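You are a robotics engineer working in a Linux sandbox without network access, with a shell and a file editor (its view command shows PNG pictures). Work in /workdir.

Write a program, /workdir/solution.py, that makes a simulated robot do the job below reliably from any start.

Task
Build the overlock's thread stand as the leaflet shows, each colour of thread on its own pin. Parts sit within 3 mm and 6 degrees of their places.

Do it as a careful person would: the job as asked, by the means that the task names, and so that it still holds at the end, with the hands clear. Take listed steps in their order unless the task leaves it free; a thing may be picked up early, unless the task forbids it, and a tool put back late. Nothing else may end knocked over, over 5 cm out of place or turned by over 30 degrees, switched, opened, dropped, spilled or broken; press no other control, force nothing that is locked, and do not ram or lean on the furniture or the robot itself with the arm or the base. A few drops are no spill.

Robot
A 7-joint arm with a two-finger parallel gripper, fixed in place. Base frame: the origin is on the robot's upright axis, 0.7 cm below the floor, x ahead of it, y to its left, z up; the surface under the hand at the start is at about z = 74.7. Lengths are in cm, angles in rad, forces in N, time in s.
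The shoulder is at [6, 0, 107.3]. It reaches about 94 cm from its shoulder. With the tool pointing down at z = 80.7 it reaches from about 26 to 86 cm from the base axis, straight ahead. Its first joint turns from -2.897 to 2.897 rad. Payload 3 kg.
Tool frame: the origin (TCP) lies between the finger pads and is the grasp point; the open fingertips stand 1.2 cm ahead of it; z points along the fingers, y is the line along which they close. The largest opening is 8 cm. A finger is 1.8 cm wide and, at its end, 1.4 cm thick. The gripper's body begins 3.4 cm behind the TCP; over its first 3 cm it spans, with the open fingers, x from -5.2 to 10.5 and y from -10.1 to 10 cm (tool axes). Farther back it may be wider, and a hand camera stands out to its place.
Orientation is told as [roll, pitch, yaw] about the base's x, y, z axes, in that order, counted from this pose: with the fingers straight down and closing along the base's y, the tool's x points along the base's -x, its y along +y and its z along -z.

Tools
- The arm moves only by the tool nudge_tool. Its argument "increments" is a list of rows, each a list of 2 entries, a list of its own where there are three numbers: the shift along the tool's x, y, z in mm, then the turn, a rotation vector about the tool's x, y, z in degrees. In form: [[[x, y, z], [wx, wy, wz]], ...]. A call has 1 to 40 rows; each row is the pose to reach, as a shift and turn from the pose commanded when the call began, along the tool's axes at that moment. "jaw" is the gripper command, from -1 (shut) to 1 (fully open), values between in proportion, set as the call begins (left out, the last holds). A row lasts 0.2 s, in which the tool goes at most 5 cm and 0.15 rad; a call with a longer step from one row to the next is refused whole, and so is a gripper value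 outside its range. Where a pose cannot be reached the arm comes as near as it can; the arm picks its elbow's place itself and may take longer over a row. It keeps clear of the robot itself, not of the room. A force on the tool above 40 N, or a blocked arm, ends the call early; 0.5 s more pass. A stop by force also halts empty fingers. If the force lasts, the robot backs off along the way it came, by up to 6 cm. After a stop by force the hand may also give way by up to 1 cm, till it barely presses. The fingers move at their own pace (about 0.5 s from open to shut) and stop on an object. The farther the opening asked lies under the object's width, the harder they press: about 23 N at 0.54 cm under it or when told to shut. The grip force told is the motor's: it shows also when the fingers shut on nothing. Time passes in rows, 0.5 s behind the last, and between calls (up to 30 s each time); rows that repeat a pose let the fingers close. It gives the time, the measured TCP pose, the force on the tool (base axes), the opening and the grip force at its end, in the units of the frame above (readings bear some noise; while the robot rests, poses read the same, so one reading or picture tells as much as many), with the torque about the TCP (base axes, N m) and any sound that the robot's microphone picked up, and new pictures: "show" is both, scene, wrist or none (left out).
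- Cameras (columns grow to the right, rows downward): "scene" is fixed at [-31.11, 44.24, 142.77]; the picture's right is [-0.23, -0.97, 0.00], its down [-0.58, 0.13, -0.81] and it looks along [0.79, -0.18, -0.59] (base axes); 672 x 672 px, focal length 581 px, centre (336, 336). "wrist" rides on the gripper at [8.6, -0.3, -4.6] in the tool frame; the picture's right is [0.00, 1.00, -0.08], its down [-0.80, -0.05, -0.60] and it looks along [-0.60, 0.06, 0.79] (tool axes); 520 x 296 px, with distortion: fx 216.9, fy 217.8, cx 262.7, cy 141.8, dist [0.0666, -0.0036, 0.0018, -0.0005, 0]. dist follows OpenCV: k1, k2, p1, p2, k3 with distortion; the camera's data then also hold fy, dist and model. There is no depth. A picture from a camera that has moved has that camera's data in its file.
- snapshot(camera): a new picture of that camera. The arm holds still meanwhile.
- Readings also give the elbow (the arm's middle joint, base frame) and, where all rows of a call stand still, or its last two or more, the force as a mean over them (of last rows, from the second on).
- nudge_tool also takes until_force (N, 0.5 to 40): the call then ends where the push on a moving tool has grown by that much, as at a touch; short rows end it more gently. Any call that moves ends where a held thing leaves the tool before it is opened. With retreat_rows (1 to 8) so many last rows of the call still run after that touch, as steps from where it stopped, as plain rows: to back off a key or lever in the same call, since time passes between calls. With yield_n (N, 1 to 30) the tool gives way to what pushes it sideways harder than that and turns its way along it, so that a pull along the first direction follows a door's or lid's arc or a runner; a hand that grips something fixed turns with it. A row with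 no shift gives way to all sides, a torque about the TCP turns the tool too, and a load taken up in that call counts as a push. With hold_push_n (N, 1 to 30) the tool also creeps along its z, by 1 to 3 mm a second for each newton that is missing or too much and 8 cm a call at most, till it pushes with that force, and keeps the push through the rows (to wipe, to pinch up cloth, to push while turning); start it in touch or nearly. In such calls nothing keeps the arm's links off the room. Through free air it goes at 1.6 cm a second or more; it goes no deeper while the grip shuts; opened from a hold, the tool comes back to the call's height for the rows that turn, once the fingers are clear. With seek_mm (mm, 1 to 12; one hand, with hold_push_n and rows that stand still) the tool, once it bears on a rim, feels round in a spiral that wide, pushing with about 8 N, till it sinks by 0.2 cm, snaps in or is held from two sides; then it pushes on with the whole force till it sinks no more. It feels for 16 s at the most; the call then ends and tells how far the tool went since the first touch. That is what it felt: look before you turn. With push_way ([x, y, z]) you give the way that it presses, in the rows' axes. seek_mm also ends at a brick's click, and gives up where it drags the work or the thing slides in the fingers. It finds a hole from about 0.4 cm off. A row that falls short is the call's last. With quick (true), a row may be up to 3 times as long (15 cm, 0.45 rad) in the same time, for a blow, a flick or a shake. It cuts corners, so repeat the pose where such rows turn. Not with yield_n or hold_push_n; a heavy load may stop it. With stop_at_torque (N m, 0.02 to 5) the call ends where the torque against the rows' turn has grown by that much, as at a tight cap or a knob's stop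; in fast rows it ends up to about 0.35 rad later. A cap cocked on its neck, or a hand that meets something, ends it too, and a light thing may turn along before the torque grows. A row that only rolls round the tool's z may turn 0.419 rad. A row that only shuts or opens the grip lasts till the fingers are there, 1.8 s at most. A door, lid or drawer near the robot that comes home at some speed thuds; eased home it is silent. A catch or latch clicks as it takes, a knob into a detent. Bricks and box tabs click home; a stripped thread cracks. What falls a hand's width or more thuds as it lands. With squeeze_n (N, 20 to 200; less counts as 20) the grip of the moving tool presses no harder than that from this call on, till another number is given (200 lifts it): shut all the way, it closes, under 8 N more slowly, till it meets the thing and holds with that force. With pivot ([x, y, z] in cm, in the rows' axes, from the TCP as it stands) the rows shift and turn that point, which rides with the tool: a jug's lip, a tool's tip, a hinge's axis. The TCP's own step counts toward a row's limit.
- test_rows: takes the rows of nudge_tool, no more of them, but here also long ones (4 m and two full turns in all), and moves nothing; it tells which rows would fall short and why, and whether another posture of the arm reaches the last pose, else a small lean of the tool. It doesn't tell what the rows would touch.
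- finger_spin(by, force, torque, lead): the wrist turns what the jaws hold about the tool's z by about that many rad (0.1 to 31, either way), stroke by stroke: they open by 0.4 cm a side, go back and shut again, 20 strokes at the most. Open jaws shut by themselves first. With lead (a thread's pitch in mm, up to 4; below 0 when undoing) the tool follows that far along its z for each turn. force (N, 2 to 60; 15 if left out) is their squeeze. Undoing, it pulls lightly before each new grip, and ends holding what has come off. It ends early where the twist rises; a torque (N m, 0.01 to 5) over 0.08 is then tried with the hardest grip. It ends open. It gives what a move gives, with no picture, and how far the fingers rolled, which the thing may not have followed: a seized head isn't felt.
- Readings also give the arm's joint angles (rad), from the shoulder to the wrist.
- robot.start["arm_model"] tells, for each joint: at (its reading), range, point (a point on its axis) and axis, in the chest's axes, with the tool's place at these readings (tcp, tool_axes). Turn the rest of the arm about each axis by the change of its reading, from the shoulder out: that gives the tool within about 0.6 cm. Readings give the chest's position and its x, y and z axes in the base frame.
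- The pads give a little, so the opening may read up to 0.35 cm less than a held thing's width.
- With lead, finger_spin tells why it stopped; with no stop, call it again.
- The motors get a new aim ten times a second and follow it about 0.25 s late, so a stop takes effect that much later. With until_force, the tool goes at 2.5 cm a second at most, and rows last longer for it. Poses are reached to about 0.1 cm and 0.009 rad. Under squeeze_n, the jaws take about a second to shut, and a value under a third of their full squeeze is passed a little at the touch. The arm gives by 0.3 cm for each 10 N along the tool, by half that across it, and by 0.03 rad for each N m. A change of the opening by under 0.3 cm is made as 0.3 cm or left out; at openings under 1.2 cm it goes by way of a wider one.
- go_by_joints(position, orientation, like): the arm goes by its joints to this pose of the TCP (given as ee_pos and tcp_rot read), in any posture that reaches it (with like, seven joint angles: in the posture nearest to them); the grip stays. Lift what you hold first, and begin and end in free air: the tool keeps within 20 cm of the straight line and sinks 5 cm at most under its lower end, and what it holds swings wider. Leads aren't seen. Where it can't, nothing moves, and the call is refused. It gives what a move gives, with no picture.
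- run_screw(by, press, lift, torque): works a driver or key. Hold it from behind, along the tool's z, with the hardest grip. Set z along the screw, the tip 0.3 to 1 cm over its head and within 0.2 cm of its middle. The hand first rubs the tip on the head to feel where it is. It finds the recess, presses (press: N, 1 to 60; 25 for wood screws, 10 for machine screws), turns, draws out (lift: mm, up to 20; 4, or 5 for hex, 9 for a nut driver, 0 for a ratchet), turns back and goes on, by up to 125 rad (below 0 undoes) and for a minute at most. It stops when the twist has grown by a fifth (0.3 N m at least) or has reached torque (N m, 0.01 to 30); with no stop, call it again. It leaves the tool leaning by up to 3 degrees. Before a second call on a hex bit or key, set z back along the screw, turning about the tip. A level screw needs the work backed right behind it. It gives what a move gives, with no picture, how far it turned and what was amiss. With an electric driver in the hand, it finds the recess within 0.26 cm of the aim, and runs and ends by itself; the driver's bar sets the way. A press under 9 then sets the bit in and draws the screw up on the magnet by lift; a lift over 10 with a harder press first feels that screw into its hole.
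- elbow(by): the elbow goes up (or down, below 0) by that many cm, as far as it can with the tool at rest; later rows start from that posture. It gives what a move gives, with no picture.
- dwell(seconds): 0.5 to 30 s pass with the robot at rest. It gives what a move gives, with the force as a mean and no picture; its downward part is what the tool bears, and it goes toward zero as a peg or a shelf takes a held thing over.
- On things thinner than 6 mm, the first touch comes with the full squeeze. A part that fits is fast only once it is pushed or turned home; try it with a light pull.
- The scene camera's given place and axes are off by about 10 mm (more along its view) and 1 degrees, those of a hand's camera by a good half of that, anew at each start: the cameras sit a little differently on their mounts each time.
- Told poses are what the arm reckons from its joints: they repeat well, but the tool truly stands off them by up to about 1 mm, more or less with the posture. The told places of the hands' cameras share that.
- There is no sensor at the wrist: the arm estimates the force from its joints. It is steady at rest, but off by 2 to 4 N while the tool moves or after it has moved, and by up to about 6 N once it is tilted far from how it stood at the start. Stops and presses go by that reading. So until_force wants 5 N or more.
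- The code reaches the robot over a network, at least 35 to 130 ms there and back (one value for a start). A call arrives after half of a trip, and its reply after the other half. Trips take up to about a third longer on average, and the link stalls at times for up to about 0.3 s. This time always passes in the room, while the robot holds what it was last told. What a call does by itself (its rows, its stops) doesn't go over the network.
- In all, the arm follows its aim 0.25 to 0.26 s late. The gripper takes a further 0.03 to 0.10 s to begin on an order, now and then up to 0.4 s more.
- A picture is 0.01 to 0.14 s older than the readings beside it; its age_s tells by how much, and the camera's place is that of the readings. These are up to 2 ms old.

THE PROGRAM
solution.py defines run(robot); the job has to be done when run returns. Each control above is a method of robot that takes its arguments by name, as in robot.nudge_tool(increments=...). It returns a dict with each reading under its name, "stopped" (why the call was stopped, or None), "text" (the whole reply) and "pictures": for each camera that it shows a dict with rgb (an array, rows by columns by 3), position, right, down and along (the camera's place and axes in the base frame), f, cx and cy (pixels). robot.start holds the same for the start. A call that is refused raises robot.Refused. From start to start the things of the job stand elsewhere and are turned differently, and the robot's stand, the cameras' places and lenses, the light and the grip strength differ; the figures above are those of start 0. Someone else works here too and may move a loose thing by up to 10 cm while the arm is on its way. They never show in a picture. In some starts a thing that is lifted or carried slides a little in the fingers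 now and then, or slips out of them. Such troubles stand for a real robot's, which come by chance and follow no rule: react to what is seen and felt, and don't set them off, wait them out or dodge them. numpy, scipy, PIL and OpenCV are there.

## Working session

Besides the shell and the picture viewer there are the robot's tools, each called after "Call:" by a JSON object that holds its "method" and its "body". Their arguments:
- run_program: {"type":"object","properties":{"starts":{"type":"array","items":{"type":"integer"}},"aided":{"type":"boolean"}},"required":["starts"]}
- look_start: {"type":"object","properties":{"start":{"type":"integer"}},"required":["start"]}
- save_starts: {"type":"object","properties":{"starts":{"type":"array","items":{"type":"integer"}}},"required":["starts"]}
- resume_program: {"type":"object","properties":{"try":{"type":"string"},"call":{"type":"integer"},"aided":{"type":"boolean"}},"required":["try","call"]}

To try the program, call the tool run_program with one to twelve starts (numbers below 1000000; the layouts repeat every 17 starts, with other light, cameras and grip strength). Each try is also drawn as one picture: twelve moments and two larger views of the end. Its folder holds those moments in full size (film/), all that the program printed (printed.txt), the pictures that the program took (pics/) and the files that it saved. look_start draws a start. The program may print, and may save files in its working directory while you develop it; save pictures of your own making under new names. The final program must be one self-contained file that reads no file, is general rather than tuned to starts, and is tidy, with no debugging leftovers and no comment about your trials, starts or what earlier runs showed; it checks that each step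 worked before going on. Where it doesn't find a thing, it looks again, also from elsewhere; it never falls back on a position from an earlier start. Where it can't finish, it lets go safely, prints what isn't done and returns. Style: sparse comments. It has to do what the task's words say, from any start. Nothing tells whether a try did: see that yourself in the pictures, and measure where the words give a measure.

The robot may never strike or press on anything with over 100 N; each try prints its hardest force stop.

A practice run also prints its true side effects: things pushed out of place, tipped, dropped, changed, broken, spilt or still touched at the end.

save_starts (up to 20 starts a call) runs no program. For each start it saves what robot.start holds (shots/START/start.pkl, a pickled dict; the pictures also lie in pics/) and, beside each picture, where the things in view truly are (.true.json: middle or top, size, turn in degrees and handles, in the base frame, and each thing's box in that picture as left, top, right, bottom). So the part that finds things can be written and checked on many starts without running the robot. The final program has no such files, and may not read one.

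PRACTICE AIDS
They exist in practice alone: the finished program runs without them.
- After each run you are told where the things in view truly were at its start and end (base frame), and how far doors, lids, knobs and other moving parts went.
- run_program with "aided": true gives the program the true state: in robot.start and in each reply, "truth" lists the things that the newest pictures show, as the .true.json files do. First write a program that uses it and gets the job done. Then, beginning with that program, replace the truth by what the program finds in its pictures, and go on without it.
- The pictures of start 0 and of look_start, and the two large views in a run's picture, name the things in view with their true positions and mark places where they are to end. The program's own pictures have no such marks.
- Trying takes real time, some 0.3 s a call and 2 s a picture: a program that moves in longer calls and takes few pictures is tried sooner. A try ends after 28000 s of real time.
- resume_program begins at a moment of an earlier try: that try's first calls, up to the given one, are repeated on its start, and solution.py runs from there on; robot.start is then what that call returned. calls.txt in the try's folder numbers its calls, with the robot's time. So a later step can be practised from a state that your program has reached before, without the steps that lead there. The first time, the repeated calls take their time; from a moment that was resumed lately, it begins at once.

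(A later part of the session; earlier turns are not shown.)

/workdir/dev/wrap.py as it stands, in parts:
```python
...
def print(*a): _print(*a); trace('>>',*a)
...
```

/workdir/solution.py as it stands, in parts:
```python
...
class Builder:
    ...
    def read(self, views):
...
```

View /workdir/runs/037_start193/film.png

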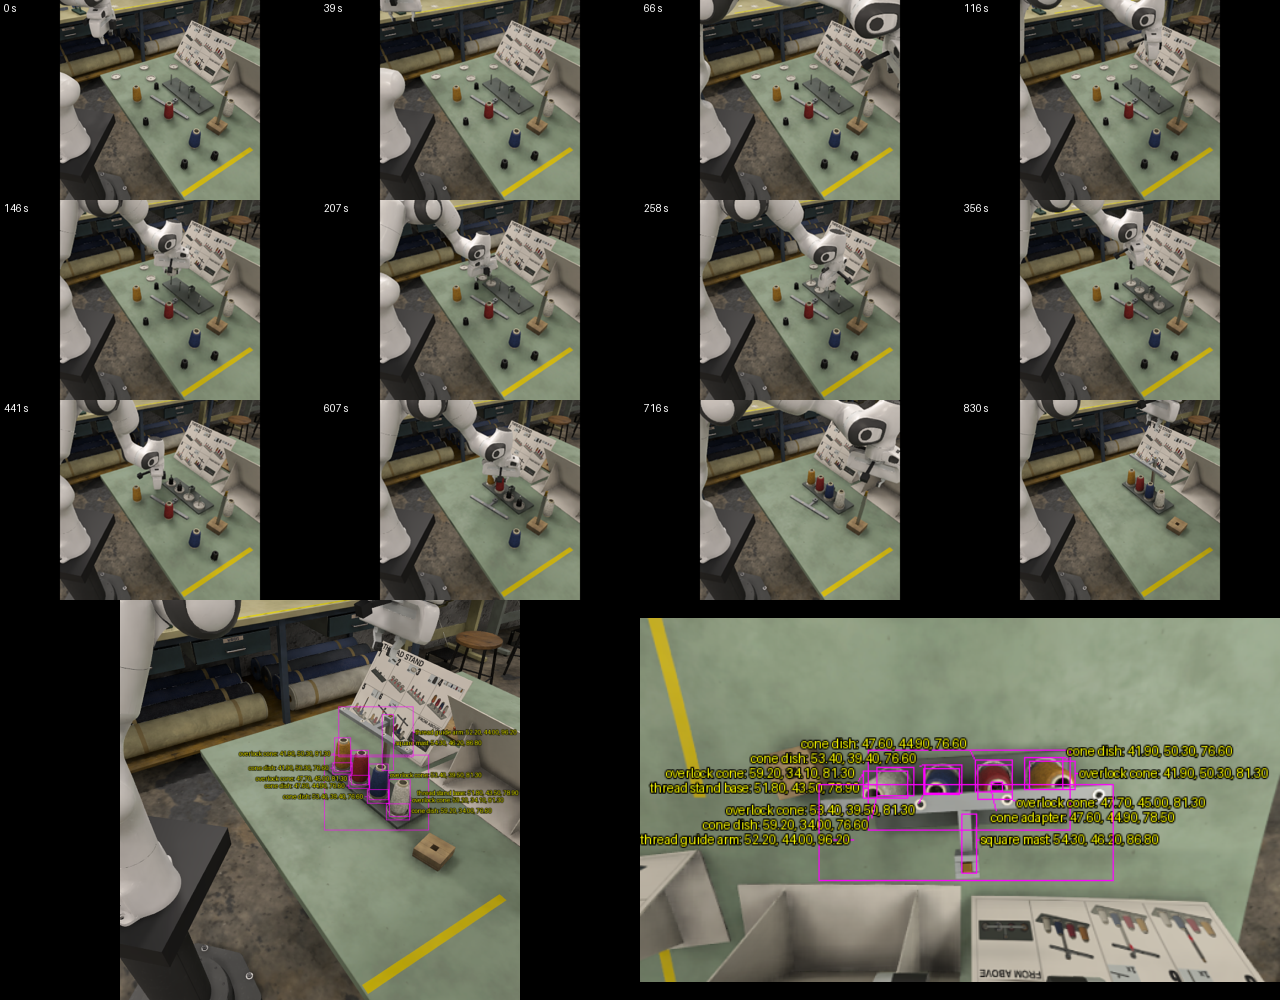

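```bash
cd /workdir && for d in runs/037_start* runs/038_start*; do if cmp -s solution.py $d/solution.py; then s=same; else s=DIFFERENT; fi; echo "$d $s | $(tr '\n' ' ' < $d/printed.txt | cut -c1-260)"; done; wc -l solution.py; python3 -c "import ast;ast.parse(open('solution.py').read());print('parses')"; grep -nE "\bopen\(|pickle|imwrite|imread|np\.save|np\.load|truth" solution.py | head; grep -nE "^(import|from) " solution.py
```

```text
runs/037_start190 same | The leaflet shows: yellow, blue, red, white The thread stand is built. 
runs/037_start191 same | The leaflet shows: yellow, red, blue, white The thread stand is built. 
runs/037_start192 same | The leaflet shows: yellow, blue, red, white The adapter has to be found again. The thread stand is built. 
runs/037_start193 same | The leaflet shows: yellow, red, blue, white The dish has to be found again. The thread stand is built. 
runs/037_start194 same | The leaflet shows: yellow, red, blue, white The dish has to be found again. The thread stand is built. 
runs/037_start195 same | The leaflet shows: yellow, red, blue, white The adapter has to be found again. The thread stand is built. 
runs/037_start196 same | The leaflet shows: yellow, blue, red, white The white cone has slipped out. The white cone has to be found again. The thread stand is built. 
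runs/037_start197 same | The leaflet shows: yellow, red, blue, white The thread stand is built. 
runs/037_start198 same | The leaflet shows: yellow, red, blue, white The dish has to be found again. The adapter has slipped out. The adapter has to be found again. The guide arm has slipped out. The guide arm has to be found again. The thread stand is built. 
runs/037_start199 same | The leaflet shows: yellow, red, blue, white The thread stand is built. 
runs/037_start200 same | The leaflet shows: yellow, blue, red, white The thread stand is built. 
runs/037_start201 same | The leaflet shows: yellow, red, blue, white The dish has to be found again. The thread stand is built. 
runs/038_start202 same | The leaflet shows: yellow, blue, red, white The thread stand is built. 
runs/038_start203 same | The leaflet shows: yellow, red, blue, white The guide arm has to be found again. The thread stand is built. 
runs/038_start204 same | The leaflet shows: yellow, blue, red, white The dish has to be found again. The dish has slipped out. The dish has to be found again. The thread stand is built. 
runs/038_start205 same | The leaflet shows: yellow, blue, red, white The red cone has slipped out. The red cone has to be found again. The thread stand is built. 
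runs/038_start206 same | The leaflet shows: yellow, red, blue, white The thread stand is built. 
2031 solution.py
parses
2:import collections
3:import copy
4:import itertools
6:import cv2
7:import numpy as np
8:from scipy import ndimage
9:from scipy.spatial import KDTree
10:from scipy.spatial.transform import Rotation
```

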